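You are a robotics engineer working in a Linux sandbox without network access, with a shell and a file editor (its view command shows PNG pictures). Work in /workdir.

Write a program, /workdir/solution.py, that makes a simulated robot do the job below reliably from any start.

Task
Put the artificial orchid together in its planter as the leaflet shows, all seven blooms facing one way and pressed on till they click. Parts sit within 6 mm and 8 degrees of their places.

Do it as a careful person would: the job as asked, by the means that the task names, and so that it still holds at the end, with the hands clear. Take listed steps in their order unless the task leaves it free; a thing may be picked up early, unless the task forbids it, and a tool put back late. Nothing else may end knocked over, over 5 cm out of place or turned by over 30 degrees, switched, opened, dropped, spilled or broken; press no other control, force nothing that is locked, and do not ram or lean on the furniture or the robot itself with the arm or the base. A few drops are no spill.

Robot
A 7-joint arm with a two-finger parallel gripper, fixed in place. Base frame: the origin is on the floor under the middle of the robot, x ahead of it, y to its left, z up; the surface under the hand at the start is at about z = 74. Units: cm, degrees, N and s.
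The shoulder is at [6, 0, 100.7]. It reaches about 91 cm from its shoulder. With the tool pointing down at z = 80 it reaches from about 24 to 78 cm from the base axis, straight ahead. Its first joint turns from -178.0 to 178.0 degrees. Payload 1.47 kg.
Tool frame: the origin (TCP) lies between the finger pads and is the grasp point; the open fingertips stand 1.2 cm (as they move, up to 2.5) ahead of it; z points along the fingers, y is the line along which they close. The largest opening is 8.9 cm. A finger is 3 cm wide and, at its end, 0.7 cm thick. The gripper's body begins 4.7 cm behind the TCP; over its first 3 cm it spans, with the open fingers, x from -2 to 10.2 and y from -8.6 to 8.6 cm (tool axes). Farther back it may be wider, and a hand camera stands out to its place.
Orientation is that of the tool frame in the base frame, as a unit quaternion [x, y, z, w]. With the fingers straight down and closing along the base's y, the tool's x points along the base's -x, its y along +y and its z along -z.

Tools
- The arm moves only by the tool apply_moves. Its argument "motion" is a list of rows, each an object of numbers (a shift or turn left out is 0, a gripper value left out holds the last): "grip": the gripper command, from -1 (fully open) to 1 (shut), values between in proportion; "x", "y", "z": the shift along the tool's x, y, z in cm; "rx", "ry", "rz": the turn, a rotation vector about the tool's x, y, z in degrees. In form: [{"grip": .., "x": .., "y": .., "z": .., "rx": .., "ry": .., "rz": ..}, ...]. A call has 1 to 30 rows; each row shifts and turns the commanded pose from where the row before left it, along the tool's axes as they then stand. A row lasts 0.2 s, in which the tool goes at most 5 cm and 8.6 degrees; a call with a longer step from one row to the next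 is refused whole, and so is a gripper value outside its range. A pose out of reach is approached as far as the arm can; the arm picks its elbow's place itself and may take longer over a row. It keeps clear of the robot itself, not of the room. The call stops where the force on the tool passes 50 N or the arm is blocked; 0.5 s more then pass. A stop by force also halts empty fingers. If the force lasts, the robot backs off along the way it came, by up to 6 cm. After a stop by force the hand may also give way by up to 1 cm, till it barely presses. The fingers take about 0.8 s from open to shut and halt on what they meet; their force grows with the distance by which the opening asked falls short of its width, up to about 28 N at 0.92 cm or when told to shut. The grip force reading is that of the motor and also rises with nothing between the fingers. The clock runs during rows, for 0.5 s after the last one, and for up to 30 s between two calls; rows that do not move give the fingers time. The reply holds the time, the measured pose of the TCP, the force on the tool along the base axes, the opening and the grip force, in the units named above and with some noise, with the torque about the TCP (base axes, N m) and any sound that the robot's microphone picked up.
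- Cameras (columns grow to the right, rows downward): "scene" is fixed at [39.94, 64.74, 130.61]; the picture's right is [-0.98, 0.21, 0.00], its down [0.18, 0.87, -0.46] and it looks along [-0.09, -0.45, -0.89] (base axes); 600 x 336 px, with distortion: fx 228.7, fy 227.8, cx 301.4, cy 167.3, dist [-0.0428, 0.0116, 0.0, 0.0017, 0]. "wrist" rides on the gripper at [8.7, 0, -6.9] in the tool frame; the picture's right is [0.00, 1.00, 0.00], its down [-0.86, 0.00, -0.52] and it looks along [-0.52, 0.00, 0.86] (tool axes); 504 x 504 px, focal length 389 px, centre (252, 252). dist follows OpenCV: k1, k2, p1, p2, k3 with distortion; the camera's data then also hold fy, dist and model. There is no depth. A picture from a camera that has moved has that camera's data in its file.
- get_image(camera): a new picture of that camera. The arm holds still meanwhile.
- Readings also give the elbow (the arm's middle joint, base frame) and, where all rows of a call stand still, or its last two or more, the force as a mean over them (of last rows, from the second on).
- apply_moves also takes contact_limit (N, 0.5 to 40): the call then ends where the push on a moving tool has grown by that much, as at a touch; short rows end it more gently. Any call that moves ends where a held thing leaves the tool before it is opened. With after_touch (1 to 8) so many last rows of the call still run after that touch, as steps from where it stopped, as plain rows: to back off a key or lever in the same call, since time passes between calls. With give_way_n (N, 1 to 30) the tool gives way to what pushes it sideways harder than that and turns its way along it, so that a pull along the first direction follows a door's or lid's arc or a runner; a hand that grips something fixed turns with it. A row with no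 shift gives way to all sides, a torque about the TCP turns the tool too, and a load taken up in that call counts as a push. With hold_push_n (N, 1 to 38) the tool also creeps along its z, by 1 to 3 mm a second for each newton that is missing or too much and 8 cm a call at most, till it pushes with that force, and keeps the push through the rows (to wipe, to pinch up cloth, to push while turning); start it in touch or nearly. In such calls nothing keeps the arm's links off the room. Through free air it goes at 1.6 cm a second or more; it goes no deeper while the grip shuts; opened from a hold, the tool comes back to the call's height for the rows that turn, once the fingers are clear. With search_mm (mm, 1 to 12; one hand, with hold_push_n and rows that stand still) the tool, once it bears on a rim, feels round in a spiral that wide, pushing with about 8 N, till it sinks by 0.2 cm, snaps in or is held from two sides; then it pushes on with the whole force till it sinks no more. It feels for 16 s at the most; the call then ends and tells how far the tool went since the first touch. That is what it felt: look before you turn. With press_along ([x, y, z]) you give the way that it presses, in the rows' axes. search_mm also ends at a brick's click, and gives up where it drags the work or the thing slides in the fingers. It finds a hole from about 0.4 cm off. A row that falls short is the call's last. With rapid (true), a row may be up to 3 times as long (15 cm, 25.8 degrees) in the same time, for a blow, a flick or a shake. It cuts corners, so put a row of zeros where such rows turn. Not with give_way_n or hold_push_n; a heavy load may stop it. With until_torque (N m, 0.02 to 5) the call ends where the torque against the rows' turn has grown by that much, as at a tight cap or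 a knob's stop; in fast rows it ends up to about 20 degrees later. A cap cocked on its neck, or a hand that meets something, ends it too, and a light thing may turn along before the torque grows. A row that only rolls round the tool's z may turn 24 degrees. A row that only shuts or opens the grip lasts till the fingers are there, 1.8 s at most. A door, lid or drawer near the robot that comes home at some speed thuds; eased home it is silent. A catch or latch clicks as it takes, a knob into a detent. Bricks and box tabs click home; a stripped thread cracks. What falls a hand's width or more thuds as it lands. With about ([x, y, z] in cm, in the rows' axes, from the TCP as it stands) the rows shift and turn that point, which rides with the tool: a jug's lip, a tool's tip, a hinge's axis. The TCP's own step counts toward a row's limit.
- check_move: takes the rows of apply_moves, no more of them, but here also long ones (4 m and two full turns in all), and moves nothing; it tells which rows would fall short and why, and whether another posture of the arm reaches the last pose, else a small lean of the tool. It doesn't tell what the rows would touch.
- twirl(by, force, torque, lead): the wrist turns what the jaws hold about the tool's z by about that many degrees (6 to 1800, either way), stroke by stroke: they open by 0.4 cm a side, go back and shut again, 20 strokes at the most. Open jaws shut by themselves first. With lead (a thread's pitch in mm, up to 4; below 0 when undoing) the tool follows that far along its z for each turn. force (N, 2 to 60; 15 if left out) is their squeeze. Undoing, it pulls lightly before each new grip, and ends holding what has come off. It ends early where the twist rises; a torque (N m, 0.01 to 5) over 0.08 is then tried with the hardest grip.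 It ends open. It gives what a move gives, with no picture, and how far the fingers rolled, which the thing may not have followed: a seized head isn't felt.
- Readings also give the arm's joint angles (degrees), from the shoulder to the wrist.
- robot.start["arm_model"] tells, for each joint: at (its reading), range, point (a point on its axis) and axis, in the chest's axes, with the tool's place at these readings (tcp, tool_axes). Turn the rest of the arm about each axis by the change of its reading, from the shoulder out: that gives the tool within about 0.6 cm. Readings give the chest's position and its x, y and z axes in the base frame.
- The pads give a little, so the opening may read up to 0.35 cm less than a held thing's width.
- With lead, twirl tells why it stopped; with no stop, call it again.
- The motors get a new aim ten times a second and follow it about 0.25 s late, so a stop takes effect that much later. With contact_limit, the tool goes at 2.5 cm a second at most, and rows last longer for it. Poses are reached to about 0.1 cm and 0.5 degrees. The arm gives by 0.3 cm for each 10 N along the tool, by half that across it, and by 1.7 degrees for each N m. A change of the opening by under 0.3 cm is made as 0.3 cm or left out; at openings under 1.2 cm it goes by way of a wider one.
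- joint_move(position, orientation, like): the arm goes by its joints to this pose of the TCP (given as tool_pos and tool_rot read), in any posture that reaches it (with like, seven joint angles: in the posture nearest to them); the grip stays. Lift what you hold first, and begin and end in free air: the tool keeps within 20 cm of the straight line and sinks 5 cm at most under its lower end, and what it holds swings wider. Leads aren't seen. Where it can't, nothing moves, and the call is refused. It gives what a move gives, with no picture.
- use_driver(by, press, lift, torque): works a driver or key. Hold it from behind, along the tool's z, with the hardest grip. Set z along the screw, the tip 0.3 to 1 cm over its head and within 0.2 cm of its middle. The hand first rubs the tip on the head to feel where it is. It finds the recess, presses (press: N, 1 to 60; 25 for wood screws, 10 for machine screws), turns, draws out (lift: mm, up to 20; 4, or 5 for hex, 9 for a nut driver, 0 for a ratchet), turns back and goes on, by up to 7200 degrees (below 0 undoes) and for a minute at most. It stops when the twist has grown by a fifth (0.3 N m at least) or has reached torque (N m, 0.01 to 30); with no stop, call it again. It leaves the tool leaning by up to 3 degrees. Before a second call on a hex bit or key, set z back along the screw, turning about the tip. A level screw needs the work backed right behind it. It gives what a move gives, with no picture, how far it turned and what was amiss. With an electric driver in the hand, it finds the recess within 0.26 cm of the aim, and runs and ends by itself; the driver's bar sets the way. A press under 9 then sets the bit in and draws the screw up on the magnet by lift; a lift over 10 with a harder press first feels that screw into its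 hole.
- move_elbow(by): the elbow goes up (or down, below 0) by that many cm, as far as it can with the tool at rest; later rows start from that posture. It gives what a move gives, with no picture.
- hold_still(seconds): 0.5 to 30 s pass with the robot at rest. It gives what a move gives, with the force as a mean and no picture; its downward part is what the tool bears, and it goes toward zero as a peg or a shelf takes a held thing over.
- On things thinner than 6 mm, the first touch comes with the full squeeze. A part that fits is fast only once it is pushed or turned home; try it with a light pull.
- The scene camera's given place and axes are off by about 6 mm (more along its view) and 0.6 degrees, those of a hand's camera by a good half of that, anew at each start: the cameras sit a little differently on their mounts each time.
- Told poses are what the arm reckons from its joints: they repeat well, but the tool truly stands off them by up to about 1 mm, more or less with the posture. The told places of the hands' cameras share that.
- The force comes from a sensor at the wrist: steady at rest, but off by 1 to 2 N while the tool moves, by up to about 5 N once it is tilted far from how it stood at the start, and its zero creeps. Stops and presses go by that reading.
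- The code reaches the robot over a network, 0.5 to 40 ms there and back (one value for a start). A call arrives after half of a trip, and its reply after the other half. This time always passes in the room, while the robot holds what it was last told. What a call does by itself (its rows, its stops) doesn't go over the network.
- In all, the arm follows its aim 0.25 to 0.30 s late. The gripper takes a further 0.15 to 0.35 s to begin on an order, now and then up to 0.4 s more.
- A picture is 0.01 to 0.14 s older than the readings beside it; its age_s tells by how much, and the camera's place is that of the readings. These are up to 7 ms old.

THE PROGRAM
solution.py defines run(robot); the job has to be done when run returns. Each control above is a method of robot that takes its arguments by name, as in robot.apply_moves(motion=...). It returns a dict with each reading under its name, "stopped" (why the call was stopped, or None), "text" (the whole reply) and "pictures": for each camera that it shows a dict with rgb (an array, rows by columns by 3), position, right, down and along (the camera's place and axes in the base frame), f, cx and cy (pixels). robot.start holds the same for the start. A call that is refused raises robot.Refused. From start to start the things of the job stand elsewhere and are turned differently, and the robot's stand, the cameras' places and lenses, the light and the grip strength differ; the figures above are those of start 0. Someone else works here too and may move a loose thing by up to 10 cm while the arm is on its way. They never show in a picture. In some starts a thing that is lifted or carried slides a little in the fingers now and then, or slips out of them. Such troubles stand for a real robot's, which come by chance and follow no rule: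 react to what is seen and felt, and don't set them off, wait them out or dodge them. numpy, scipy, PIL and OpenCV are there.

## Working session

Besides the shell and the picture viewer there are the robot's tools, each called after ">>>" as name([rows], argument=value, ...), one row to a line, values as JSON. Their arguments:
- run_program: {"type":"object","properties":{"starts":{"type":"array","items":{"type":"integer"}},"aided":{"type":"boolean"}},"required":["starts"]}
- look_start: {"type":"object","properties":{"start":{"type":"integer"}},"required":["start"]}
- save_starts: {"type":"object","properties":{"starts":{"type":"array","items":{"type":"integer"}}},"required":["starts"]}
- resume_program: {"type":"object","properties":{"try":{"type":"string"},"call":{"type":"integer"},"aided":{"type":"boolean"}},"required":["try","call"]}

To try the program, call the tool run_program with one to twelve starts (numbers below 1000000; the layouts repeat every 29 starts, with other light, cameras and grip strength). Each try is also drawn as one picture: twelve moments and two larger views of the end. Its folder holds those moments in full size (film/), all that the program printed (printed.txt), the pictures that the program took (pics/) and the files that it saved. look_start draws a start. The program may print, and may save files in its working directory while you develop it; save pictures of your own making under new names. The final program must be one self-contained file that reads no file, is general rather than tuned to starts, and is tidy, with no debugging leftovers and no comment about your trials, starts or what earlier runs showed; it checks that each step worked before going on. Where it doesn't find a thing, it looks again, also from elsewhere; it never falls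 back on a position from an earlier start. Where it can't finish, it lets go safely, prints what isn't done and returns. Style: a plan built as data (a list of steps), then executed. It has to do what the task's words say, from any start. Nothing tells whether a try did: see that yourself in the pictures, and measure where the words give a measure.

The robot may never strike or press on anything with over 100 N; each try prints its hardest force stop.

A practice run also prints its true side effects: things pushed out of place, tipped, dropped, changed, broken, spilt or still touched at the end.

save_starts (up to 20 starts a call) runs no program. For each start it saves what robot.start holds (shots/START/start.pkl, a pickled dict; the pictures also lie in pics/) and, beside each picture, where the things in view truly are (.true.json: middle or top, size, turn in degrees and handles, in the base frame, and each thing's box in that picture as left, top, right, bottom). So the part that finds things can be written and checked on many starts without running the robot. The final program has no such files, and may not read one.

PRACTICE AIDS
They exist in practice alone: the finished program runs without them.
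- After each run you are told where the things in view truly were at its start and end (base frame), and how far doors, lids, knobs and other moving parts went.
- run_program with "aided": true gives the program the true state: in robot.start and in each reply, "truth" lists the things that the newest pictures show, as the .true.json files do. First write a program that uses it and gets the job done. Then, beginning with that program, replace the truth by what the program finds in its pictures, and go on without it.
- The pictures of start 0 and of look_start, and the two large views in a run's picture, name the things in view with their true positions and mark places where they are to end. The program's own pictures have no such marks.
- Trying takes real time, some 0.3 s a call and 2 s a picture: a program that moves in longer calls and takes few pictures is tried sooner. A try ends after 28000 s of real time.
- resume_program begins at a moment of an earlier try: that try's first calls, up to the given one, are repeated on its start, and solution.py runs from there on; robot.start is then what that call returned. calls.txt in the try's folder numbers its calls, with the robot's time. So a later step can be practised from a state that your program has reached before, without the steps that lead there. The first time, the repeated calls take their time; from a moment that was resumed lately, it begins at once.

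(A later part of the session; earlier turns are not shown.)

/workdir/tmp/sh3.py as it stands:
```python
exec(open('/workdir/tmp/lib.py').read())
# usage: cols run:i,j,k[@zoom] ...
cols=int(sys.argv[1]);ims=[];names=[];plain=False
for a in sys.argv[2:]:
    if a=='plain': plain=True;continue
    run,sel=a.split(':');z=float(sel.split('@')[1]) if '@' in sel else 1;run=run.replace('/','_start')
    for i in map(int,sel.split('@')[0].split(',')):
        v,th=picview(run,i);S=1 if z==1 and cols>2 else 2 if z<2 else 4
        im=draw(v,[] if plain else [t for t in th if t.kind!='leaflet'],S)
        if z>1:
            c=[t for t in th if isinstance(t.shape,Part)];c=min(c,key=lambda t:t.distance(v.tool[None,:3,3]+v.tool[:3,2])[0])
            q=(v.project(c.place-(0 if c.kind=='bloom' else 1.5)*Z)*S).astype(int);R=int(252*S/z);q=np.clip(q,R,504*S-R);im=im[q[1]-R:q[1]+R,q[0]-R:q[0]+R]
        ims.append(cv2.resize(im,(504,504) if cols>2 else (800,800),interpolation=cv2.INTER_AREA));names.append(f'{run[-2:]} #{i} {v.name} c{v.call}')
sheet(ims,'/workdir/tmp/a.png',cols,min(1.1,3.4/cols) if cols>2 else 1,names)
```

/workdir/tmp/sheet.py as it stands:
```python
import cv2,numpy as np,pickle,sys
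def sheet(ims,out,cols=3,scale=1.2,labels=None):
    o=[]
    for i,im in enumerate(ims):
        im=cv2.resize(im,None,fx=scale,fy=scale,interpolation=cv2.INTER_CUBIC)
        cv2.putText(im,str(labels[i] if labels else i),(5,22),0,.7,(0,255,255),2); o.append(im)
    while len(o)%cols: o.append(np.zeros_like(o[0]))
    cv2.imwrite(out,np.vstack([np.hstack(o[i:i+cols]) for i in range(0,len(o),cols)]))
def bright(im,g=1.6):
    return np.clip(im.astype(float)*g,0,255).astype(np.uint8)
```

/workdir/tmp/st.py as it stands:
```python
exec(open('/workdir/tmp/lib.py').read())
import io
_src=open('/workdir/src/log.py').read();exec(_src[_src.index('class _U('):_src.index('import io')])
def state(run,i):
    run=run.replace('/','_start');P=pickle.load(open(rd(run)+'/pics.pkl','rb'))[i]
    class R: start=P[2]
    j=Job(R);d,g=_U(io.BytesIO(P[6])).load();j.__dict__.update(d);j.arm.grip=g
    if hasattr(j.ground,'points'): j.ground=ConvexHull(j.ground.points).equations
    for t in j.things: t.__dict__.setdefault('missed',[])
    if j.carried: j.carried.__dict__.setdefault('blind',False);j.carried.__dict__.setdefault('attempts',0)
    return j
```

```bash
cd /workdir && cat prog/h*.py
```

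```text
# ---------------------------------------------------------------- the job
JOINTS = {  # how deep a part goes in, the push that means a touch, and the offsets from which its seat is sighted
    'moss': (2.57, 6, [(0, 7, 5), (0, 0, 5), (0, 0, 3.3)]),
    'leaf': (PEG, 2, [(0, 0, 4.5), (0, 0, 8), (0, 0, 2.6)]),
    'spike': (PEG, 2, [(0, 0, 4.5), (0, 0, 8), (0, 0, 2.6)]),
    'bloom': (PIN_TOP - PIN_FOOT, 2, [(0, 0, 3), (0, 0, 7), (0, 0, 1.25)]),
}
REST_HEIGHT = 1.3
FACING = {'short spike': 90, 'tall spike': -90}


def overreach(moss, socket):
    """By how much the pins would be out of easy reach with the short spike in that socket of the moss."""
    pins = np.concatenate([apply(moss @ SOCKETS['spike'][i], SHAPES[kind].seats)
                           for kind, i in (('short spike', socket), ('tall spike', 1 - socket))]) - SHOULDER
    return np.maximum(0, np.hypot(length(pins[:, :2]) - 7.6, pins[:, 2] + 29.5) - 61.4).sum()


def overhang(moss, bloom):
    """By how much the finished orchid would stand in the way of a hand over that bloom."""
    x, y, _ = apply(inverse(moss), bloom.place)
    return max(0, 11 - math.hypot(max(0, abs(x) - 17), y))


def best_sides(part):
    """Groups of directions in a part, the best first, that may point up as it is laid on the table."""
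    if part.sort == 'leaf':
        return [[resting_up(part.shape, side) for side in (Y, -Y)]]
    if part.sort == 'bloom':
        return [[X, -X]]
    return [[cos(tilt) * side + sin(tilt) * Z for side in (Y, -Y)] for tilt in (0, 25, 45) if part.sort == 'spike']


class Job(Bench):
    """The steps of the assembly. Each one checks its outcome and raises Trouble if that is not as it should be."""

    def vacant(self, seats):
        return [seat for seat in seats if all(length(thing.place - seat.T[:3, 3]) > 1.2
                                              for thing in self.things if thing.base is seat.base)]

    def seats(self, kind, base):
        """The seats that the next part of that kind may take."""
        if kind == 'moss':
            return self.vacant([Seat(base, upright(0, 0, MOSS_HEIGHT, yaw)) for yaw in (0, 180)])
        if kind == 'bloom':
            pins = sorted(base.shape.seats, key=lambda pin: pin[2])
            return self.vacant([Seat(base, upright(*pin, FACING[base.kind])) for pin in pins])[:1]
        if kind == 'short spike':
            costs = [overreach(base.T, socket) for socket in (0, 1)]
            return [Seat(base, T) for T, cost in zip(SOCKETS['spike'], costs) if cost < min(costs) + 1]
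        return self.vacant([Seat(base, T) for T in SOCKETS.get(kind, SOCKETS['spike'])])

    def stands(self, part):
        """The places in the racks where a part can wait to be gripped anew."""
        seats = [Seat(rack, local @ turn(Z, yaw)) for rack in self.things if rack.kind in RACKS
                 for local in {T.tobytes(): T for kind, T in RACKS[rack.kind]
                               if (kind == 'bloom') == (part.kind == 'bloom')}.values()
                 for yaw in (0, 90, 180, 270) if part.kind != 'moss']
        return [seat for seat in seats if all(apart(seat.T, T)[0] > 2 or apart(seat.T, T)[1] > 20 for T in self.shunned)
                and lift_room(part.at(seat.T), self.besides(part, seat.base)) > 0.8]

    def rests(self, part, ups):
        """Roomy places on the table where a part can be laid with one of those directions of its own up."""
        spots = np.array([polar(radius, azimuth, 0) for radius, azimuth in grid(range(44, 69, 3), range(-60, 100, 3))])
        points, room, seats = thin_out(part.shape.skin, 1.5), self.the('room'), []
        others, column = self.besides(part, room), np.outer(TABLE + np.array([11, 18, 25]), Z)
        merits = ball_room(others, spots[:, None] + column, np.full(3, 9)) - 0.1 * np.abs(length(spots) - 53)
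        merits += 0.5 * np.minimum(self.inland(spots), 10)
        for up, yaw in itertools.product(ups, range(0, 360, 45)):
            T = turn(Z, yaw) @ inverse(frame(up, np.roll(up, 1) + 0.1, part.shape.middle))
            T[2, 3] += TABLE + REST_HEIGHT - apply(T, part.shape.hull)[:, 2].min()
            lying = spots[:, None] + apply(T, points)
            on_table = np.flatnonzero((self.inland(lying).min(1) > 0) & (self.inland(spots) > 5))
            gaps = ball_room(others, lying[on_table], np.zeros(len(points)))
            if gaps.max(initial=0) > 1.5:
                best = on_table[np.argmax(np.where(gaps > 1.5, gaps + 0.7 * merits[on_table], -99))]
                seats.append(Seat(room, shift(spots[best]) @ T))
        return seats

    # ---- planning
    def plan(self, part, seats):
        return plan_transfer(part, seats, self.besides(part), self.arm.joints, self.carried)

    def plan_over(self, part, stops, onward, penalty):
        """A transfer to one of the stops from which the part can go on to a seat in the onward lists, if any."""
        for _ in range(6):
            first = self.plan(part, stops)
            if not first:
                return None
            there = Thing(part.kind, raised(first.seat.T, -REST_HEIGHT * (first.seat.base.kind == 'room')))
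            second = cheapest(plan_transfer(there, seats, self.besides(part), self.arm.joints) for seats in onward)
            if second or not onward:
                first.cost += penalty + (second.cost if second else 0)
                return first
            stops.remove(first.seat)
        return None

    def plan_over_rack(self, part, seats):
        return self.plan_over(part, self.stands(part), [seats], 30)

    def plan_over_table(self, part, seats):
        """A transfer that lays a part where it is easier to take: with a better side up, or else as it lies now."""
        checks = [seats, self.stands(part)] if part.kind == 'bloom' else []
        for ups, onward in [(ups, checks) for ups in best_sides(part)] + [([part.T[2, :3]], [])]:
            transfer = self.plan_over(part, self.rests(part, ups), onward, 250)
            if transfer:
                return transfer
        return None

    def delay(self, part):
        """A cost that puts off a part that gave trouble, and brings forward a bloom that will be hard to get at."""
        if part.kind != 'bloom':
            return 40 * part.failures
        return 40 * part.failures - 25 * overhang(self.the('moss').T, part) - (0 if part.seat else 900)

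    def choose(self, kind, seats):
        """The next transfer that brings a part of that kind nearer to one of the seats."""
        parts = [self.held] if self.held else [part for part in self.every(kind) if not part.base or part.base.kind in RACKS]
        if not parts:
            raise Trouble(f'no {kind} is to be seen')
        for part in parts:
            if not (part.seat or part.examined or self.held):
                self.examine(part)
        best, setbacks = None, self.carried.attempts // 2 if self.held else 0
        plans = [(self.plan, 80), (self.plan_over_rack, 300), (self.plan_over_table, 450)]
        for rank, (plan, good_enough) in enumerate(plans):
            for part in sorted(parts, key=lambda part: (self.delay(part), length(part.place - SHOULDER))):
                transfer = plan(part, seats) if not best or best.cost > good_enough else None
                if transfer:
                    transfer.cost += self.delay(part) - min(map(self.delay, parts)) + 600 * max(0, setbacks - rank)
                    best = cheapest([best, transfer])
        if not best:
            raise Trouble(f'the hand has no way to put a {kind} in its place')
        return best

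    # ---- handling
    def take(self, transfer):
        """Shuts the fingers on the part where it stands."""
        part, family, standoff = transfer.part, transfer.family, STANDOFF[transfer.part.sort]
        part.failures += 1
        self.arm.set_hand(family.opening)
        start, ways = pick_ways(part.T @ transfer.grasp @ family.skew, standoff)
        if not self.go([start], ways):
            raise Trouble(f'the arm cannot get to the {part.kind}')
        view, planned, part.examined = self.picture(), part.T, False
        if part.base and part.base.kind in RACKS:
            self.track(part.base, [view])
        if self.track(part, [view]) is False or apart(planned, part.T)[1] > 15:
            raise Trouble(f'the {part.kind} is not where it was')
        tool = part.T @ transfer.grasp @ family.skew
        part.missed.append(transfer.grasp)
        self.move(backed(tool, 0.8 * standoff), step=1, rest=0)
        if self.move(tool, step=0.5, contact_limit=4) and apart(self.arm.tool, tool)[0] > 0.4:
            self.move(backed(tool, standoff), step=1)
            raise Trouble(f'the fingers met something beside the {part.kind}')
        self.arm.set_hand(0)
        if not max(0.15, family.width - 0.6) < self.arm.width < family.width + 0.6:
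            self.arm.set_hand(family.opening)
            self.move(backed(tool, standoff), step=1)
            raise Trouble(f'the fingers did not close on the {part.kind}')
        x, _, z, _, lean, _ = offset(tool, self.arm.tool)
        transfer.grasp = transfer.grasp @ nudge([x, 0, z, 0, lean, 0])
        part.failures, part.missed = 0, []

    def pick(self, transfer):
        self.take(transfer)
        self.carried, transfer.part.seat = transfer, None
        self.move(raised(self.arm.tool, STANDOFF[transfer.part.sort]), step=1)
        self.track_hold(self.picture())

    def tool_for(self, seat, *shifted):
        """The tool pose that has the held part so far off its seat."""
        return seat.T @ shift(*shifted) @ self.carried.grasp

    def headroom(self, seat, low, high):
        """The greatest height, from low to high, to which the held part can be raised over its seat."""
        heights = np.arange(low, high + 0.1, 0.5)
        room = self.space(self.besides(seat.base)).tool_room([self.tool_for(seat, 0, 0, height) for height in heights])
        return heights[np.logical_and.accumulate(room > min(1, room[0]) - 0.1)][-1]

    def sight(self, seat, offsets):
        """Follows the held part and its base in pictures taken with the part at each of the offsets."""
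        views, known = [], False
        for away in offsets:
            if self.carried.blind and away[2] < STANDOFF['spike']:
                self.gauge(seat)
            before = self.arm.tool
            if self.move(self.tool_for(seat, *away), step=1, contact_limit=JOINTS[self.held.sort][1] + 3):
                self.move(before, step=1)
                raise Trouble(f'the {self.held.kind} met something on its way')
            views.append(self.picture())
            known |= self.track_hold(views[-1])
            if self.track(seat.base, views) is False:
                raise Trouble(f'the {seat.base.kind} is not where it was')
        if not known:
            raise Trouble(f'the pictures do not show how the {self.held.kind} lies in the hand')

    def gauge(self, seat):
        """Finds by a touch beside its socket how far down the held spike reaches."""
        self.move(self.tool_for(seat, 1.4, 0, PEG + 3), step=1, contact_limit=5)
        if self.move(self.tool_for(seat, 1.4, 0, PEG - 3), step=0.3, contact_limit=2):
            self.carried.grasp = shift(0, 0, offset(seat.T, self.held.T)[2] - PEG) @ self.carried.grasp
        self.move(self.tool_for(seat, 1.4, 0, PEG + 0.6), step=0.5)

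    def place(self, seat):
        """Brings the held part over its seat, sets it in and lets go."""
        part, standoff = self.held, STANDOFF[self.held.sort] + 2 * self.carried.blind
        depth, touch, offsets = JOINTS[part.sort]
        ways = place_ways(self.tool_for(seat, 0, 0, 0), standoff)[1]
        x, y, z = np.add(offsets[0], 2 * self.carried.blind * Z)
        self.carried.attempts += 1
        if not self.go([self.tool_for(seat, x, side * y, z) for side in ((1, -1) if y else (1,))], ways):
            raise Trouble(f'the arm cannot bring the {part.kind} to its place')
        high, low = self.headroom(seat, standoff, offsets[1][2]), offsets[2][2]
        self.sight(seat, [offset(seat.T, part.T)[:3], (0, 0, high), (0, 0, low)])
        for _ in range(4):
            clicks = self.arm.clicks
            self.move(self.tool_for(seat, 0, 0, low - 0.1), step=0.3)
            self.move(self.tool_for(seat, 0, 0, -0.1), step=0.3, contact_limit=touch)
            if offset(seat.T, part.T)[2] > depth - 0.35:
                self.feel_for_hole(touch)
            if offset(seat.T, part.T)[2] < depth - 0.35:
                if self.click_on(seat, clicks) if seat.base.sort == 'spike' else self.push_home(seat, depth):
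                    return self.release(seat)
            part.failures += 1
            self.move(raised(self.arm.tool, standoff - offset(seat.T, part.T)[2]), step=0.7)
            self.sight(seat, [(0, 0, high), (0, 0, low)])
        self.move(self.tool_for(seat, 0, 0, high), step=1)
        raise Trouble(f'the {part.kind} does not go into its place')

    def lay_down(self, seat):
        """Lowers the held part to the table as far as the fingers allow, and lets go."""
        part, tool = self.held, self.tool_for(seat, 0, 0, 0)
        start, ways = place_ways(tool, STANDOFF[part.sort])
        if not self.go([start], ways):
            raise Trouble(f'the arm cannot lay the {part.kind} down')
        drop = min(REST_HEIGHT, hand_room(self.besides(), tool[None], self.carried.family.opening)[0] - 0.25)
        self.move(raised(tool, -drop), step=0.5, contact_limit=3)
        part.T = raised(part.T, TABLE - apply(part.T, part.shape.hull)[:, 2].min())
        self.let_go()

    def let_go(self):
        transfer, self.carried = self.carried, None
        self.arm.set_hand(transfer.family.opening)
        self.move(backed(self.arm.tool, STANDOFF[transfer.part.sort]), step=1)

    def feel_for_hole(self, push):
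        unsure = self.carried.blind or self.held.sort == 'spike' and self.held.failures
        self.arm.call('apply_moves', motion=[{'grip': self.arm.grip}] * 3, hold_push_n=push,
                      search_mm=8 if unsure else 3, press_along=(-self.arm.tool[2, :3]).tolist())
        self.check_grip()

    def push_home(self, seat, depth):
        """Tells whether the part could be pushed to the bottom of its seat."""
        def rise():
            self.track_hold(self.picture())
            miss = offset(seat.T, self.held.T)
            return miss[2] if length(miss[:2]) < 2.2 and length(miss[3:]) < 15 else np.inf
        height = rise()
        if 0.25 < height < depth - 0.35:
            self.move(raised(self.arm.tool, -height - 0.1), step=0.2, contact_limit=8)
            height = rise()
        return height < 0.6

    def press(self, clicks, limit):
        """Presses down bit by bit till there is a new click, or the push is at its limit or has ceased to grow."""
        zero, pushes = self.arm.force[2], [-9, -9, -9, 0]
        while self.arm.clicks == clicks and pushes[-4] + 1 < pushes[-1] < limit:
            self.move(raised(self.arm.tool, -0.2), rest=2)
            pushes.append(self.arm.force[2] - zero)
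        for _ in range(4):
            if self.arm.force[2] - zero > 2.5:
                self.move(raised(self.arm.tool, (self.arm.force[2] - zero) / 18), rest=2)

    def click_on(self, seat, clicks):
        """Presses a bloom on, by the grip or else with the fingertips on its cap. Tells whether it clicked."""
        self.press(clicks, 22)
        if self.arm.clicks == clicks:
            view = self.picture()
            if self.track_hold(view) and self.track(seat.base, [view]) and apart(seat.T, self.held.T)[0] < 0.5:
                self.press_cap(seat, clicks)
        return self.arm.clicks > clicks

    def press_cap(self, seat, clicks):
        """Lets go of a bloom on its pin and presses its cap with the fingertips. Grips it again if that fails."""
        transfer, tool = self.carried, seat.T @ self.carried.planned
        tools = np.array([raised(tool, height) for height in np.arange(1, 5, 0.25)])
        above = tools[np.argmax(hand_room([self.held.at(seat.T)], tools, 0.9) > 0.1)]
        self.arm.set_hand(transfer.family.opening)
        self.move(raised(above, 0.6), step=0.5)
        self.arm.set_hand(0.9)
        self.move(raised(above, -0.8), step=0.3, contact_limit=2)
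        self.press(clicks, 28)
        self.move(raised(above, 0.6), step=0.5)
        if self.arm.clicks == clicks:
            self.arm.set_hand(transfer.family.opening)
            self.move(tool, step=0.3, contact_limit=3)
            self.arm.set_hand(0)
            transfer.grasp = rigid(inverse(seat.T) @ self.arm.tool)

    def seated(self, part, views):
        """Tells whether the part sits as it should, as far as the views show."""
        part.T = part.seat.T
        return self.track(part, views, (0.9, 0.5, 0.3, 0.15, 0.1), 0.35) is not False and part.sits_true

    def release(self, seat):
        part = self.held
        self.let_go()
        part.seat, part.failures, views = seat, 0, [self.picture()]
        if not self.seated(part, views) and not self.seated(part, self.look(part.middle, unlike=views)):
            part.failures += 1
            raise Trouble(f'the {part.kind} does not sit in its place')

    # ---- steps
    def fitted(self, kind, base):
        return [part for part in self.every(kind) if part.base and part.base.kind == base]

    def fit_parts(self, kind, base, count):
        """Fits parts of a kind to the base till it has so many."""
        for _ in range(4 * count):
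            if len(self.fitted(kind, base)) >= count:
                return
            seats = self.seats(kind, self.the(base))
            if not self.held:
                self.pick(self.choose(kind, seats))
            seat = self.choose(kind, seats).seat
            if seat.base.kind == 'room':
                self.lay_down(seat)
            else:
                self.shunned.append(seat.T)
                self.place(seat)
                self.shunned.pop()
        raise Trouble(f'no grip brings the {kind} to its place')

    def strain(self, moss):
        """How hard it would be to fit the blooms with the moss at that pose."""
        crowding = sorted(overhang(moss, bloom) for bloom in self.every('bloom'))
        crowding[-2:] = [max(0.3 * amount, amount - 1.5) for amount in crowding[-2:]]
        return min(overreach(moss, 0), overreach(moss, 1)) + sum(crowding)

    def make_room(self):
        """Slides the planter, by its moss, if the pins would be out of reach or the blooms hard to get at."""
        moss, planter = self.the('moss'), self.the('planter')
        for _ in range(3):
            if self.held or self.strain(moss.T) < 1.5 or len(self.family(moss)) > 5:
                return
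            transfer = plan_transfer(moss, [Seat(moss, np.eye(4))], self.besides(moss), self.arm.joints)
            goal = self.better_place(transfer, self.family(planter)) if transfer else None
            if goal is None:
                return
            self.take(transfer)
            self.move(goal @ transfer.grasp, step=0.6)
            self.relocate(moss, self.arm.tool @ inverse(transfer.grasp))
            self.arm.set_hand(transfer.family.opening)
            self.move(backed(self.arm.tool, STANDOFF['moss']), step=1)
            if not self.track(moss, [self.picture()]):
                raise Trouble('the planter did not follow the hand')

    def better_place(self, transfer, movers):
        """A pose of the moss that strains the arm less, and to which planter and hand have a free way, or None."""
        def cost(goal):
            distance, twist = apart(moss.T, goal)
            return 6 * self.strain(goal) + distance + 0.2 * twist

        def room(poses, points):
            return ball_room(others, apply(poses, points), np.zeros(len(points))).min()
        moss, others = transfer.part, self.besides(self.the('room'), *movers)
        body = thin_out(np.concatenate([moss.local(apply(thing.T, thing.shape.skin)) for thing in movers]), 1.0)
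        leaves = thin_out(np.concatenate([apply(T, SHAPES[kind].skin) for kind in ('long leaf', 'short leaf')
                                          for T in SOCKETS[kind]]), 1.0)
        goals = [shift(x, y, 0) @ moss.T @ turn(Z, yaw * math.hypot(x, y))
                 for x, y, yaw in grid(range(-24, 25, 2), range(-24, 25, 2), (0, -1, 1))]
        for goal in sorted(goals, key=cost):
            if cost(goal) > cost(moss.T) - 3:
                return None
            way = np.array(between(moss.T, goal, 8))
            if (room(way, body) > 1.2 and room(way[-1:], np.r_[body, leaves]) > 2 and self.inland(goal[:3, 3]) > 0
                    and hand_room(others, way @ transfer.grasp, transfer.family.opening).min() > 1.2):
                return goal
        return None

    def inspect(self):
        """Looks the orchid over from all round."""
        moss = self.the('moss')
        views = self.look(moss.place + 10 * Z, 3, 32)
        for part in self.family(moss):
            if self.track(part, views, enough=0.4) is False or not part.sits_true:
                part.failures += 1
                raise Trouble(f'a {part.kind} does not sit in its place')

    def give_up(self):
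        """Puts what the hand holds in a rack or on the table, and tells what is not done."""
        with contextlib.suppress(Trouble, self.arm.robot.Refused):
            transfer = self.held and self.plan(self.held, self.stands(self.held))
            if transfer:
                self.place(transfer.seat)
        with contextlib.suppress(Trouble, self.arm.robot.Refused):
            transfer = self.held and self.plan_over_table(self.held, [])
            if transfer:
                self.lay_down(transfer.seat)
        with contextlib.suppress(Trouble, self.arm.robot.Refused):
            if self.held:
                self.move(raised(self.arm.tool, TABLE - self.arm.tool[2, 3]), step=1, contact_limit=3)
                self.let_go()
        self.arm.move(raised(self.arm.tool, 8), step=1, contact_limit=5)
        for step, *arguments in PLAN:
            if step is Job.fit_parts and len(self.fitted(*arguments[:2])) < arguments[2]:
                kind, base, count = arguments
                print(f'Not done: the {base} has {len(self.fitted(kind, base))} of {count} of the part "{kind}".')
        print('The orchid has not passed its last check.')


PLAN = [
    (Job.survey,),
    (Job.fit_parts, 'moss', 'planter', 1),
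    (Job.make_room,),
    (Job.fit_parts, 'long leaf', 'moss', 2),
    (Job.fit_parts, 'short leaf', 'moss', 2),
    (Job.make_room,),
    (Job.fit_parts, 'short spike', 'moss', 1),
    (Job.fit_parts, 'bloom', 'short spike', 3),
    (Job.fit_parts, 'tall spike', 'moss', 1),
    (Job.fit_parts, 'bloom', 'tall spike', 4),
    (Job.inspect,),
]
PATIENCE = 6  # rounds of the plan in a row that may end with no further part fitted


def run(robot):
    """Goes through the plan, and after any trouble through it again; steps that are done do nothing."""
    job, most, idle = Job(robot), 0, 0
    while idle < PATIENCE:
        try:
            for step, *arguments in PLAN:
                step(job, *arguments)
        except (Trouble, robot.Refused) as trouble:
            print(f'Looking again: {trouble}.')
            fitted = sum(len(job.family(planter)) for planter in job.every('planter'))
            most, idle = max(most, fitted), 0 if fitted > most else idle + 1
        else:
            print('The orchid is put together.')
            return
    job.give_up()
```

```bash
cd /workdir && cat prog/d1*.py prog/d2*.py
```

```text
# ---------------------------------------------------------------- keeping clear
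FAR = 6.0


def ball_room(things, centres, radii):
    """The least gap, up to FAR, between the things and each set of balls; centres is (sets, balls, 3)."""
    least = np.full(len(centres), FAR)
    middles = centres.mean(1)
    sizes = (length(centres - middles[:, None]) + radii).max(1, initial=0)
    for thing in things:
        berth = thing.berth
        near = thing.distance(middles) - sizes - berth < least
        gaps = thing.distance(centres[near].reshape(-1, 3)).reshape(-1, len(radii)) - radii - berth
        least[near] = np.minimum(least[near], gaps.min(1))
    return least


def hand_room(things, tools, width):
    """The least gap between the things and the hand at each of the tool poses."""
    balls = np.r_[hand_balls(round(width, 1), True), ARM_BALLS[-3:, 1:]]
    finger = balls[:, 3] < 0.6
    return np.minimum(*(ball_room(things, apply(tools, group[:, :3]), group[:, 3])
                        for group in (balls[finger], balls[~finger])))


def arm_centres(frames):
    links = frames[:, ARM_BALLS[:, 0].astype(int)]
    return np.einsum('nkij,kj->nki', links[..., :3, :3], ARM_BALLS[:, 1:4]) + links[..., :3, 3]


class Space:
    """The free space for the arm with the hand at one opening, perhaps holding a part."""

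    def __init__(self, things, width, load=None):
        self.things, self.hand = list(things), hand_balls(round(width, 1))
        if load is not None:
            self.hand = np.r_[self.hand, np.insert(thin_out(load, 1.0), 3, 0.5, 1)]

    def arm_room(self, q):
        """The least gap between the arm's links and the things, or the robot itself."""
        frames = link_frames(q)
        arm, radii = arm_centres(frames), ARM_BALLS[:, 4]
        hand = apply(frames[:, 6], self.hand[:, :3])
        base = np.broadcast_to(BASE_BALLS[:, :3], (len(arm), len(BASE_BALLS), 3))
        inner, inner_radii = np.concatenate([base, arm[:, :12]], 1), np.r_[BASE_BALLS[:, 3], radii[:12]]
        to_hand = length(hand[:, :, None] - inner[:, None]) - self.hand[:, 3:] - inner_radii
        to_wrist = length(arm[:, 11:, None] - inner[:, None, :9]) - radii[11:, None] - inner_radii[:9]
        own = np.minimum(to_hand.min((1, 2)), to_wrist.min((1, 2)))
        return np.minimum(ball_room(self.things, arm[:, :-3], radii[:-3]), np.where(own < 1, own - 1, 99))

    def tool_room(self, tools):
        balls = np.r_[self.hand, ARM_BALLS[-3:, 1:]]
        return ball_room(self.things, apply(np.asarray(tools), balls[:, :3]), balls[:, 3])

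    def room(self, q):
        return np.minimum(self.arm_room(q), self.tool_room(link_frames(q)[:, 6]))

    def stances(self, T, near, ways=(), keep=6, step=6.0, travel_weight=1.0):
        """The best clear postures for tool pose T, with costs; the tool can go on by each shift in ways."""
        q = postures(T, step)
        if len(q):
            q = q[limit_room(q) > 4]
        if not len(q):
            return q, np.zeros(0)
        cost = awkwardness(q) + travel_weight * travel(q, near)
        order = np.argsort(cost)[:40]
        q, cost = q[order], cost[order]
        ok = self.arm_room(q) > 1.5
        end = q
        for way in ways:
            passed = follow(end, way)
            end = passed[-1]
            ok &= (limit_room(passed).min(0) > 4) & (self.arm_room(end) > 1.0)
            ok &= np.abs(np.diff(passed, axis=0)).max((0, 2)) < 12
            cost = cost + awkwardness(end)
        order = np.flatnonzero(ok)[np.argsort(cost[ok])][:keep]
        return q[order], cost[order]

    def route(self, start, goal, gap):
        """Postures that lead from start to goal in straight joint moves, or None.

        They keep the gap to all things, except near the ends, from where the room has to grow.
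        """
        ends = np.array([start, goal])
        end_tools, end_room = link_frames(ends)[:, 6], self.room(ends)
        steepest, corners = angle(end_tools[:, :3, 2], -Z).max() + 35, np.array([3 * X, -3 * X, 3 * Y, -3 * Y])

        def clear(a, b):
            q = a + np.linspace(0, 1, 2 + int(np.abs(b - a).sum() / 4))[:, None] * (b - a)
            tools = link_frames(q)[:, 6]
            away = length(apply(tools, corners)[:, None] - apply(end_tools, corners)).max(-1)
            need = np.minimum(gap, (np.minimum(0.2 * gap * end_room, end_room - 0.1) + 0.04 * gap * away).min(1))
            return angle(tools[:, :3, 2], -Z).max() < steepest and all(
                (self.room(q[part]) >= need[part]).all() for part in (np.s_[::5], np.s_[:]))

        if clear(start, goal):
            return [goal]
        stops = np.array([stop for q, T in zip(ends, end_tools)
                          for way in (Z, unit(Z - T[:3, 2]), -T[:3, 2], unit(Z + unit((SHOULDER - T[:3, 3]) * (1, 1, 0))))
                          for stop in follow(q, 32 * way, 4)[[1, 2, 4, 6, 8], 0]])
        random, nodes, verdicts = np.random.default_rng(0), ends, {}
        for spread in (0, 15, 25, 50, 80):
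            mix, (a, b) = random.random((100, 1)), stops[random.integers(len(stops), size=(2, 100))]
            extra = a * mix + b * (1 - mix) + random.normal(0, spread, a.shape) if spread else stops
            extra = extra[(limit_room(extra) > 4) & (angle(link_frames(extra)[:, 6, :3, 2], -Z) < steepest)]
            extra = extra[self.room(extra) > 0.8 * gap]
            nodes = np.r_[nodes, extra[np.argsort(awkwardness(extra))][:24 if spread else 40]]
            path = lazy_search(nodes, clear, verdicts)
            if path:
                return path
        return None


def travel(a, b):
    """A cost for going from one posture to another."""
    change = np.abs(np.asarray(a) - b)
    return 0.7 * change.max(-1) + 0.1 * change.sum(-1)


def lazy_search(nodes, clear, verdicts, patience=200):
    """The cheapest chain from node 0 to node 1; links are tested only when they are about to be used."""
    cost = travel(nodes[:, None], nodes[None]) + 25
    queue, done, tests = [(0, 0, [0])], set(), 0
    while queue and tests < patience:
        _, spent, chain = heapq.heappop(queue)
        here = chain[-1]
        if here in done:
            continue
        if len(chain) > 1:
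            link = tuple(sorted(chain[-2:]))
            if link not in verdicts:
                verdicts[link] = clear(*nodes[list(link)])
                tests += 1
            if not verdicts[link]:
                continue
        if here == 1:
            return list(nodes[chain[1:]])
        done.add(here)
        for i in set(range(len(nodes))) - done:
            total = spent + cost[here, i]
            heapq.heappush(queue, (total + (cost[i, 1] if i != 1 else 0), total, chain + [i]))
    return None


# ---------------------------------------------------------------- grasps
class Grasps:
    """Tool poses in a part's frame, with the part's width there, the opening to come with, and a cost for each.

    A hand that comes askew by so many degrees rocks the part into line as it shuts.
    """

    def __init__(self, name, shape, width, play, options, askew=0):
        self.name, self.width, self.opening = name, width, width + play
        pads = shift(0, 0, fingertip(width) - 0.9)
        self.skew = pads @ turn(X, askew) @ inverse(pads)
        poses, costs = (np.array(a) for a in zip(*options))
        poses, costs = np.concatenate([poses, poses @ turn(Z, 180)]), np.tile(costs, 2) + 3 * abs(askew)
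        own = [Thing('own', np.eye(4), shape)]
        room = np.min([hand_room(own, backed(poses @ self.skew, back), self.opening) for back in (0, 1, 2.5)], 0)
        ok = (room > 0.18) & (hand_room(own, poses, width + 0.3) > 0.03)
        self.poses, self.costs = poses[ok], (costs + tightness(room, 0.4))[ok]


def tightness(room, ample=0.9):
    return 60 * np.maximum(0, ample - room)


def pinch(point, approach, closing, width, across, depth):
    """The tool pose that has the point between the pads, so far off their middle and so far behind their tips."""
    return frame(approach, closing, point) @ shift(-across, 0, depth - fingertip(width))


def pad_contact(G, points, width):
    """Which of the points lie between the pads."""
    x, _, z = apply(inverse(G), points).T
    return (np.abs(x) < 1.3) & (z < fingertip(width) - 0.25) & (z > fingertip(width) - 3.2)


def round_grasps(low, high, width, azimuths, elevations, enough):
    """Grasps across a stretch of the z axis; they cost more the less of it lies between the pads."""
    axis, options = np.outer(np.arange(low + 0.05, high, 0.1), Z), []
    for azimuth, elevation in grid(azimuths, elevations):
        turned = turn(Z, azimuth) @ turn(Y, -elevation)
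        for across, depth in grid(np.arange(-1.5, 1.6, 0.5), (0.1, 0.5, 1.1)):
            G = pinch(axis.mean(0), -turned[:3, 0], turned[:3, 1], width, across, depth)
            contact = 0.1 * pad_contact(G, axis, width).sum()
            if contact > enough / 2 and pad_contact(G @ shift(0, 0, -0.15), axis, width).sum() > 3:
                options.append((G, 40 * max(0, 1 - contact / enough)))
    return options


def leaf_grasps(shape):
    widest = shape.halves.argmax()
    edges = shape.rib[widest] + shape.fold * shape.halves[widest] * shape.normals[widest]
    width = 2 * shape.halves[widest]
    by_edges = [(pinch(edges, turn(Y, lean)[:3, :3] @ -Z, Y, width, across, depth),
                 0.15 * abs(lean) + 10 * abs(across) + 10 * abs(depth - 1.1))
                for lean, across, depth in grid(range(-180, 180, 15), (-0.5, 0, 0.5), (0.6, 1.1))]
    by_faces = []
    for i, side, lean in itertools.product(range(3, 13), (1, -1), range(-75, 76, 15)):
        out = unit(side * Y + shape.fold * shape.normals[i])
        normal = np.cross(out, np.cross(shape.normals[i], out))
        middle = shape.rib[i] + 0.5 * shape.halves[i] * out - 0.15 * normal
        by_faces.append((pinch(middle, turn(normal, lean)[:3, :3] @ -out, normal, 0.9, 0, 0.4 * shape.halves[i]),
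                         70 + 0.6 * abs(lean) + 2 * max(0, abs(lean) - 45) + 30 * max(0, i - 10)))
    by_collar = round_grasps(0, 2, 2 * COLLAR, range(0, 360, 15), range(-60, 76, 15), 1.6)
    by_peg = round_grasps(-PEG, -0.2, 0.8, range(0, 360, 90), range(-90, 31, 15), 1.6)
    return [Grasps('edges', shape, width, 1.6, by_edges), Grasps('faces', shape, 0.9, 1.3, by_faces),
            Grasps('collar', shape, 2 * COLLAR, 1.0, [(G, cost + 70) for G, cost in by_collar]),
            Grasps('peg', shape, 0.8, 1.2, [(G, cost + 90) for G, cost in by_peg]),
            *(Grasps('faces', shape, 0.9, 2.4, by_faces, askew) for askew in (20, -20, 36, -36))]


def spike_grasps(shape):
    top = shape.stem[1, 2]
    line = np.concatenate([np.linspace(a, b, round(10 * length(b - a))) for a, b in zip(shape.stem, shape.stem[1:])])
    by_bend = []
    for lean, across, drop in grid(range(-90, 31, 15), np.arange(-1.2, 1.3, 0.4), np.arange(-2, 3, 0.5)):
        G = pinch((top - drop) * Z, turn(Y, lean)[:3, :3] @ -Z, Y, 0.56, across, 0.5)
        held = line[pad_contact(G, line, 0.56)]
        if len(held) > 15:
            by_bend.append((G, 0.2 * abs(lean) + max(0, 35 - len(held)) + 3 * abs(drop - 0.5)))
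    by_stem = [(G, cost + 60) for z in (4.5, 7.5) for G, cost in
               round_grasps(z - 1.5, z + 1.5, 0.56, range(0, 360, 30), range(-45, 61, 15), 2.6)]
    return [Grasps('bend', shape, 0.56, 1.6, by_bend), Grasps('stem', shape, 0.56, 1.2, by_stem)]


def bloom_grasps(shape):
    by_cap = []
    for lean, across, depth in grid(range(-90, 16, 15), np.arange(-1, 1.1, 0.2), (0.3, 0.6, 0.9)):
        G = pinch(1.1 * Z, turn(Y, lean)[:3, :3] @ -Z, Y, 2 * CAP, across, depth)
        contact = 0.1 * pad_contact(G, np.outer(np.arange(0.05, 1.75, 0.1), Z), 2 * CAP).sum()
        if contact > 0.7:
            by_cap.append((G, 0.6 * abs(lean) + 25 * max(0, 1.1 - contact) + 10 * abs(across)))
    by_petals, petals = [], np.concatenate(shape.coloured['pink']) - PETALS
    for roll in (0, 38, -38, 70, -70, 90):
        closing = turn(X, roll)[:3, :3] @ Y
        along = petals @ closing
        tips = [PETALS + petals[side * along > (side * along).max() - 0.1] for side in (1, -1)]
        middle = PETALS + closing * (along.max() + along.min()) / 2
        for lean, across, depth in grid(range(-105, 106, 15), np.arange(-1, 1.1, 0.5), (0.4, 0.7, 1.0, 1.4, 1.9)):
            G = pinch(middle, turn(closing, lean)[:3, :3] @ -X, closing, 4.7, across, depth)
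            if all(pad_contact(G, tip, 4.7).any() for tip in tips):
                by_petals.append((G, 100 + 15 * abs(across) + 40 * max(0, 1.2 - depth)))
    return [Grasps('cap', shape, 2 * CAP, 1.3, by_cap), Grasps('petals', shape, 4.7, 1.3, by_petals)]


def moss_grasps(shape):
    options = [(pinch((x, 0, 0), turn(Y, lean)[:3, :3] @ -Z, Y, 5.6, 0, 1.2), 12 * abs(x) + abs(lean))
               for x, lean in grid(range(-4, 5), (0, -15, 15))]
    return [Grasps('sides', shape, 5.6, play, options) for play in (1.8, 0.9)]


@functools.lru_cache(None)
def grasps_of(kind):
    makers = {'leaf': leaf_grasps, 'spike': spike_grasps, 'bloom': bloom_grasps, 'moss': moss_grasps}
    return makers[kind.split()[-1]](SHAPES[kind])


STANDOFF = {'moss': 5.0, 'leaf': 4.5, 'spike': 4.5, 'bloom': 3.0}


def raised(T, height):
    return shift(0, 0, height) @ T


def backed(T, distance):
    return T @ shift(0, 0, -distance)


def clearance_costs(things, tools, opening, standoff):
    """Costs for having the hand at each of the tool poses, and for leaving them upwards or backwards."""
    lean = angle(tools[:, :3, 2], -Z)
    room = np.where((lean < 97) & (stretch(tools) < 64.6), FAR, 0)
    for move, share in [(backed, 0)] + list(itertools.product((backed, raised), (0.3, 0.6, 1))):
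        ok = room > 0.15
        room[ok] = np.minimum(room[ok], hand_room(things, move(tools[ok], share * standoff), opening))
    return np.where(room > 0.15, tightness(room) + 0.2 * lean + 0.6 * np.maximum(0, lean - 60), np.inf)


def lift_room(part, others):
    """The least gap between the other things and a part that is raised to its standoff."""
    points = apply(part.T, thin_out(part.shape.skin, 0.6))
    heights = np.arange(0, STANDOFF[part.sort] + 0.6, 0.5)[:, None, None]
    return ball_room([t for t in others if t.kind != 'room'], points + heights * Z, np.zeros(len(points))).min()


def blindness(shape, poses, width):
    """Costs for grasps from which the camera has a poor view of an upright part and its foot."""
    cameras, foot = poses @ MOUNT, shape.hull[:, 2].min() * Z
    eyes = cameras[:, :3, 3]
    lines = eyes[:, None] - (eyes - 4 * unit(eyes))[:, None] * np.linspace(0, 1, 30)[:, None]
    behind_part = shape.distance(lines.reshape(-1, 3)).reshape(len(eyes), 30).min(1) < 0.25
    in_hand = apply(np.linalg.inv(poses), np.r_[[foot], spread_out(shape.skin, 24)])
    seen = apply(inverse(MOUNT), in_hand)
    shown = (np.abs(seen[..., :2]).max(-1) < 0.6 * seen[..., 2]) & (seen[..., 2] > 6)
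    shown &= ~finger_boxes(width).crosses(MOUNT[:3, 3], in_hand.reshape(-1, 3)).reshape(shown.shape)
    return (30 * behind_part + 150 * ~shown[:, 0] + 400 * np.maximum(0, 0.55 - shown.mean(1))
            + 3 * np.maximum(0, angle(foot - eyes, -Z) - 50) + 2 * np.maximum(0, angle(seen[:, 0], Z) - 22))


def pick_ways(tool, standoff):
    """Where the tool waits before a pick, and its shifts from there."""
    return backed(tool, standoff), [standoff * tool[:3, 2], standoff * Z]


def place_ways(tool, standoff):
    return raised(tool, standoff), [-standoff * Z, -standoff * tool[:3, 2]]


class Transfer:
    """A way to take a part and set it on a seat."""

    def __init__(self, part, family, grasp, seat, cost):
        self.part, self.family, self.seat, self.cost = part, family, seat, cost
        self.planned = self.grasp = grasp
        self.attempts, self.blind = 0, False  # blind: the camera does not see the foot of the spike that is held


def cheapest(transfers):
    return min(filter(None, transfers), key=lambda transfer: transfer.cost, default=None)


def plan_transfer(part, seats, others, near, held=None):
    """The best way to take the part to one of the seats, or None. held is the transfer under way, if any."""
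    standoff, space, known, best = STANDOFF[part.sort], Space(others, 4), {}, None

    def reach_cost(tool, ways):
        key = (ways, tuple((tool[:3, :3] * 10).round().flat), tuple((tool[:3, 3] / 1.5).round()))
        if key not in known:
            start, shifts = ways(tool, standoff)
            known[key] = 0.5 * min(space.stances(start, near, shifts, travel_weight=0.1)[1], default=np.inf)
        return known[key]

    for family in [held.family] if held else grasps_of(part.kind):
        if not seats or (seats[0].base.sort == 'spike' and family.name != 'cap'):
            continue
        poses, costs = held.grasp[None] if held else family.poses, np.zeros(1)
        if not held:
            if best and best.cost < family.costs.min() + 60:
                continue
            costs = family.costs + clearance_costs(others, part.T @ poses @ family.skew, family.opening, standoff)
            for missed in part.missed:
                costs = costs + 100 * (np.abs(poses - missed)[:, :3, :3].max((1, 2)) < 0.2)
            poses, costs = poses[np.isfinite(costs)], costs[np.isfinite(costs)]
        if not len(poses):
            continue
        if seats[0].base.kind != 'room':
            costs = costs + blindness(part.shape, poses, family.width)
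        if seats[0].base.sort == 'spike':
            costs = costs + 250 * ((poses @ MOUNT)[:, 0, 3] < 0)  # the way a bloom faces hardly shows from behind
        options, budget = [], len(known) + 250
        for seat in seats:
            total = costs + clearance_costs(others, seat.T @ poses, family.opening, standoff)
            options += [Transfer(part, family, poses[i], seat, total[i]) for i in np.flatnonzero(np.isfinite(total))]
        for option in sorted(options, key=lambda option: option.cost):
            if (best and option.cost > best.cost - 10) or len(known) > budget:
                break
            option.cost += 0 if held else reach_cost(part.T @ option.grasp @ family.skew, pick_ways)
            if np.isfinite(option.cost):
                option.cost += reach_cost(option.seat.T @ option.grasp, place_ways)
            if option.cost < (best.cost if best else np.inf):
                best, budget = option, min(budget, len(known) + 40)
    return best
```

```bash
cd /workdir && cat tmp/lib.py | head -80; cat tmp/ed.py; cat tmp/top.py; ls runs/048_start92; head -60 runs/048_start92/log.txt | cut -c1-200
```

```text
import glob,json,pickle,sys,time
for _f in sorted(glob.glob('/workdir/prog/*.py')): exec(compile(open(_f).read(),_f,'exec'))
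sys.path.insert(0,'/workdir/tmp')
from sheet import sheet
def rundir(s): return sorted(glob.glob(f'/workdir/runs/0[12][0189]_start{s}/ex.pkl'))[-1][:-7]
def rawlog(s): return pickle.load(open(rundir(s)+'/ex.pkl','rb'))
def truth_of(s): return pickle.load(open(rundir(s)+'/truth.pkl','rb'))
NAME={'stone planter':'planter','moss block':'moss','leaf block':'leaf rack','spike block':'spike rack','bloom peg block':'bloom rack','leaflet':'leaflet','long leaf':'long leaf','short leaf':'short leaf','short flower spike':'short spike','tall flower spike':'tall spike','orchid bloom':'bloom'}
def views_of(L,cam=None):
    cam=cam or Camera();V=[]
    for n,p,r in L:
        v=View(cam,p,r['tool_pos'],r['gripper_width']);v.name=n;V.append(v)
    return cam,V
def draw(v,things,S=1,g=.7,pts=()):
    im=cv2.resize(((np.clip(v.image[:,:,::-1],0,255)/255.)**g*255).astype('u1'),None,fx=S,fy=S,interpolation=cv2.INTER_CUBIC)
    for t in things:
        if t.kind=='room' or np.dot(t.middle-v.T[:3,3],v.T[:3,2])<3: continue
        for c,p,n in Sight(v,t,[]).expected(t.T):
            for q in v.project(apply(t.T,p)):
                if np.abs(q).max()<2000: cv2.circle(im,(int((q[0]+.5)*S),int((q[1]+.5)*S)),1 if S>1 else 0,(0,0,255) if 'short' not in t.kind else (255,255,0),-1)
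    for q in pts: cv2.circle(im,(int((q[0]+.5)*S),int((q[1]+.5)*S)),1,(255,0,0),-1)
    return im
def crop(v,t,things,S=3,R=None):
    im=draw(v,things,S);c=(v.project(t.middle)*S).astype(int);R=R or 200
    im=cv2.copyMakeBorder(im,R,R,R,R,0);c=np.clip(c,0,504*S)
    return im[c[1]:c[1]+2*R,c[0]:c[0]+2*R]
def central(V,t): return sorted(V,key=lambda v:length(v.project(t.middle)-(252,200))+1000*(np.dot(t.middle-v.T[:3,3],v.T[:3,2])<3))
def loadblk(s,name='blk'):
    cam,V=views_of(rawlog(s));cam.mount,cam.gain,th=pickle.load(open(f'/workdir/tmp/{name}{s}.pkl','rb'))
    return cam,V,[v for v in V if v.name=='survey'],[Thing(k,T) for k,T in th]

def rd(run): return sorted(glob.glob('/workdir/runs/%s*'%run))[-1]
def picview(run,i,cache={}):
    d=rd(run)
    if d not in cache: cache[d]=pickle.load(open(d+'/pics.pkl','rb'))
    n,p,r,(m,g,th),tr,call=cache[d][i][:6]
    F=sorted(glob.glob(d+'/pics/*_wrist.png'),key=lambda f:int(f.split('/')[-1].split('_')[0]))[1:]
    p=dict(p,rgb=cv2.imread(F[i])[:,:,::-1])
    cam=Camera();cam.mount,cam.gain=m,g
    v=View(cam,p,r['tool_pos'],r['gripper_width']);v.name=n;v.truth=tr;v.reading=r;v.call=call
    return v,[Thing(k,T) for k,T in th]

def sub(p,a,b,n=1):
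    p=_f(p);s=open(p).read();assert a in s,(p,a);open(p,'w').write(s.replace(a,b) if n==0 else s.replace(a,b,n))
def cut(p,a,b,new):
    p=_f(p);s=open(p).read();i=s.index(a);j=s.index(b,i) if b else len(s);open(p,'w').write(s[:i]+new+s[j:])
def _f(p):
    import glob
    return p if '/' in p else glob.glob('/workdir/prog/'+p+'*')[0]
exec(open('/workdir/tmp/st.py').read())
def top(j,S=6,tools=()):
    im=np.full((130*S,130*S,3),40,'u1');P=lambda p:np.c_[(95-p[:,1])*S,(110-p[:,0])*S].astype(np.int32)
    for r in (45,60,75): cv2.circle(im,(95*S,110*S),r*S,(70,70,70),1)
    L=[(apply(t.T,p),t) for t in j.things[1:] for p in t.shape.pieces]
    for p,t in sorted(L,key=lambda x:x[0][:,2].max()):
        c={'planter':(220,220,220),'moss':(40,120,90),'leaflet':(160,160,160),'rack':(120,170,200),'leaf':(60,150,40),'spike':(30,220,200),'bloom':(200,100,230) if t.seat else (0,0,255)}[t.sort]
        cv2.fillConvexPoly(im,cv2.convexHull(P(p)),c)
    G=grid(range(-20,110,2),range(-35,95,2))
    if j.ground is not None: cv2.polylines(im,[cv2.convexHull(P(G[j.inland(G)>0]))],1,(255,100,0),1)
    return im
def npics(run): return len(pickle.load(open(rd(run.replace('/','_start'))+'/pics.pkl','rb')))
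if __name__=='__main__' and sys.argv[0].endswith('top.py'):
    ims=[]
    for a in sys.argv[1:]:
        run,i=a.split(':');j=state(run,int(i));ims.append(top(j,5));cv2.putText(ims[-1],a,(5,20),0,.6,(0,255,255),1)
        for t in j.things:
            if isinstance(t.shape,Part) and not t.seat: print(a,t.kind,t.middle.round(1),'up',t.T[2,:3].round(2))
    cv2.imwrite('/workdir/tmp/a.png',np.hstack(ims))
calls.txt
film
film.png
log.txt
pics
pics.pkl
printed.txt
solution.py
   0.0  survey
  59.6    #10 track moss True (1.0, 384) [ 0.   -0.01  0.06] [ 0.  -0.  -0.2] err [-0.1  0.1  0.1]
  59.6    #10 track moss True (1.0, 384) [ 0.   -0.    0.01] [-0. -0. -0.] err [-0.1  0.1  0. ]
  78.1   go [5] -> False 
  78.1   go [5] -> False 
  99.2  fit_parts moss planter 1
  99.2    plan moss[39.0,-5.6,78.0] [2] -> <moss[39.0,-5.6,78.0] sides0 lean 0/0 seat:planter[0.0,0.0,1.4]0 cost 27> 
  99.2   choose moss [2] -> <moss[39.0,-5.6,78.0] sides0 lean 0/0 seat:planter[0.0,0.0,1.4]0 cost 27> 
  99.2   pick <moss[39.0,-5.6,78.0] sides0 lean 0/0 seat:planter[0.0,0.0,1.4]0 cost 27>
 107.1     #15 track moss True (1.0, 192) [0.02 0.03 0.01] [-0.   0.  -0.1] err [-0.1  0.1  0. ]
 110.4      move 4 left [-0.01 -0.01 -0.02] F [-0.3 -0.5  0. ] w 7.49 
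 110.4      shut w 5.6 F [-0.2, -0.4, 0.2]
 115.1     #16 track_hold moss True ((0.98, 172), (1.0, 172), 3) [-0.01 -0.01  0.05] [0.2 0.1 0.3] err [-0.1  0.1  0. ]
 115.1    plan moss[38.9,-5.6,83.0] [2] -> <moss[38.9,-5.6,83.0] sides0 lean 0/0 seat:planter[0.0,0.0,1.4]0 cost 20> 
 115.1   choose moss [2] -> <moss[38.9,-5.6,83.0] sides0 lean 0/0 seat:planter[0.0,0.0,1.4]0 cost 20> 
 115.1   place seat:planter[0.0,0.0,1.4]0
 122.6      move 9 left [-0.02 -0.02 -0.07] F [-0.4 -0.3 -5. ] w 5.6 
 123.6     #17 track_hold moss True ((1.0, 172), (1.0, 172), 3) [0. 0. 0.] [ 0.  0. -0.] err [-0.   0.1  0. ]
 123.6     #17 track planter True (1.0, 23) [-0.05 -0.03 -0.  ] [0.  0.  0.1] err [-0.2  0.1 -0. ]
 127.2      move 9 left [-0.01  0.03  0.03] F [-0.6 -0.3 -5.1] w 5.6 
 128.2     #18 track_hold moss True ((1.0, 172), (1.0, 172), 3) [0. 0. 0.] [ 0.  0. -0.] err [-0.1  0.1  0. ]
 128.2     #18 track planter True (1.0, 23) [-0. -0.  0.] [-0. -0.  0.] err [-0.2  0.1 -0. ]
 129.8      move 9 left [ 0.02 -0.01 -0.02] F [-0.5 -0.4 -5. ] w 5.6 
 130.8     #19 track_hold moss True ((1.0, 172), (1.0, 172), 3) [-0.  0.  0.] [ 0.  0. -0.] err [-0.1  0.1 -0. ]
 130.8     #19 track planter True (1.0, 23) [-0. -0. -0.] [ 0.  0. -0.] err [-0.2  0.1 -0. ]
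 134.8      move 6 left [-0.06  0.02 -0.07] F [ 0.3 -0.5 -2.9] w 5.6 
 135.8      #20 track_hold moss True ((1.0, 172), (1.0, 171), 3) [-0.  0.  0.] [-0. -0. -0.] err [-0.1  0.1 -0. ]
 135.8    push_home seat:planter[0.0,0.0,1.4]0 2.57 -> True 
 135.8    release seat:planter[0.0,0.0,1.4]0
 135.8       SEATED moss sides planter [ 0.   -0.04 -0.03 -0.01  0.15 -0.24]
 139.8      #21 track moss True (0.95, 240) [ 0.07 -0.01 -0.03] [-0.   0.  -0.3] err [-0.   0.1  0. ]
 139.8  make_room
 139.8  fit_parts long leaf moss 2
 139.8    plan long leaf[59.5,17.7,77.1] [2] -> <long leaf[59.5,17.7,77.1] edges0 lean 2/0 seat:moss[6.6,0.0,0.0]0 cost 8> (4s)
 139.8   choose long leaf [2] -> <long leaf[59.5,17.7,77.1] edges0 lean 2/0 seat:moss[6.6,0.0,0.0]0 cost 8> (4s)
 139.8   pick <long leaf[59.5,17.7,77.1] edges0 lean 2/0 seat:moss[6.6,0.0,0.0]0 cost 8>
 147.9     #22 track leaf rack True (1.0, 28) [ 0.05 -0.08 -0.04] [ 0.  -0.  -0.1] err [-0.  0.  0.]
 147.9     #22 track long leaf True (1.0, 201) [-0.03 -0.01 -0.02] [ 0.1 -0.1 -0. ] err [-0.1  0.   0.1]
 151.8      move 4 left [-0.01 -0.02  0.08] F [-0.2 -0.5  0.3] w 6.59 
 151.8      shut w 4.96 F [-0.2, -0.5, 0.3]
 156.4     #23 track_hold long leaf True ((0.99, 179), (1.0, 174), 3) [-0.  0.  0.] [ 0. -0. -0.] err [-0.1  0.   0.1]
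 156.4    plan long leaf[59.5,17.5,81.5] [2] -> <long leaf[59.5,17.5,81.5] edges0 lean 2/0 seat:moss[6.6,0.0,0.0]0 cost 5> 
 156.4   choose long leaf [2] -> <long leaf[59.5,17.5,81.5] edges0 lean 2/0 seat:moss[6.6,0.0,0.0]0 cost 5> 
 156.4   place seat:moss[6.6,0.0,0.0]0
 160.6     #24 track_hold long leaf True ((0.98, 179), (0.98, 180), 3) [-0.  0.  0.] [ 0. -0. -0.] err [-0.1  0.   0.1]
 160.6     #24 track moss True (1.0, 21) [ 0.02 -0.03 -0.  ] [-0.  -0.   0.1] err [-0.  0.  0.]
 163.8     #25 track_hold long leaf True ((0.99, 179), (0.99, 181), 3) [-0.  0.  0.] [ 0. -0. -0.] err [-0.   0.1  0.1]
 163.8     #25 track moss True (1.0, 51) [ 0.01 -0.   -0.  ] [-0.  0.  0.] err [ 0.  0. -0.]
 167.8     #26 track_hold long leaf True ((0.98, 179), (0.98, 182), 3) [-0.  0.  0.] [ 0. -0. -0.] err [-0.   0.1  0.1]
 167.8     #26 track moss True (1.0, 71) [-0.    0.01 -0.01] [-0.  0. -0.] err [ 0.  0. -0.]
 169.9      move 2 left [-0.01 -0.02 -2.35] F [-0.9 -0.6  0.3] w 4.96 STOP
 191.7      feel 22s ['[-0.39, 0.18, -0.13]']
 192.7      #27 track_hold long leaf True ((0.97, 176), (1.0, 172), 61) [ 0.03 -0.07  0.08] [-0.4  0.8 -0.1] err [-0.   0.1  0.1]
 192.7    push_home seat:moss[6.6,0.0,0.0]0 2.27 -> True 
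 192.7    release seat:moss[6.6,0.0,0.0]0
 192.7       SEATED long leaf edges moss [-0.02  0.04  0.03 -0.08  1.31  3.43]
 198.2      #28 track long leaf True (0.98, 200) [-0.06 -0.    0.01] [-0.8  0.9  0.4] err [-0.1  0.1  0.1]
 198.2    TROUBLE no long leaf is to be seen
 198.2  survey
 230.7    #37 track planter True (0.92, 287) [-0.04  0.07  0.01] [ 0.  -0.1  0.2] err [-0.1  0.1 -0. ]
```

```bash
cd /workdir && python tmp/sh3.py 5 048/92:0,1,2,3,4,5,6,7,8,9,10,11,12,13,14
```

```text
(no output)
```

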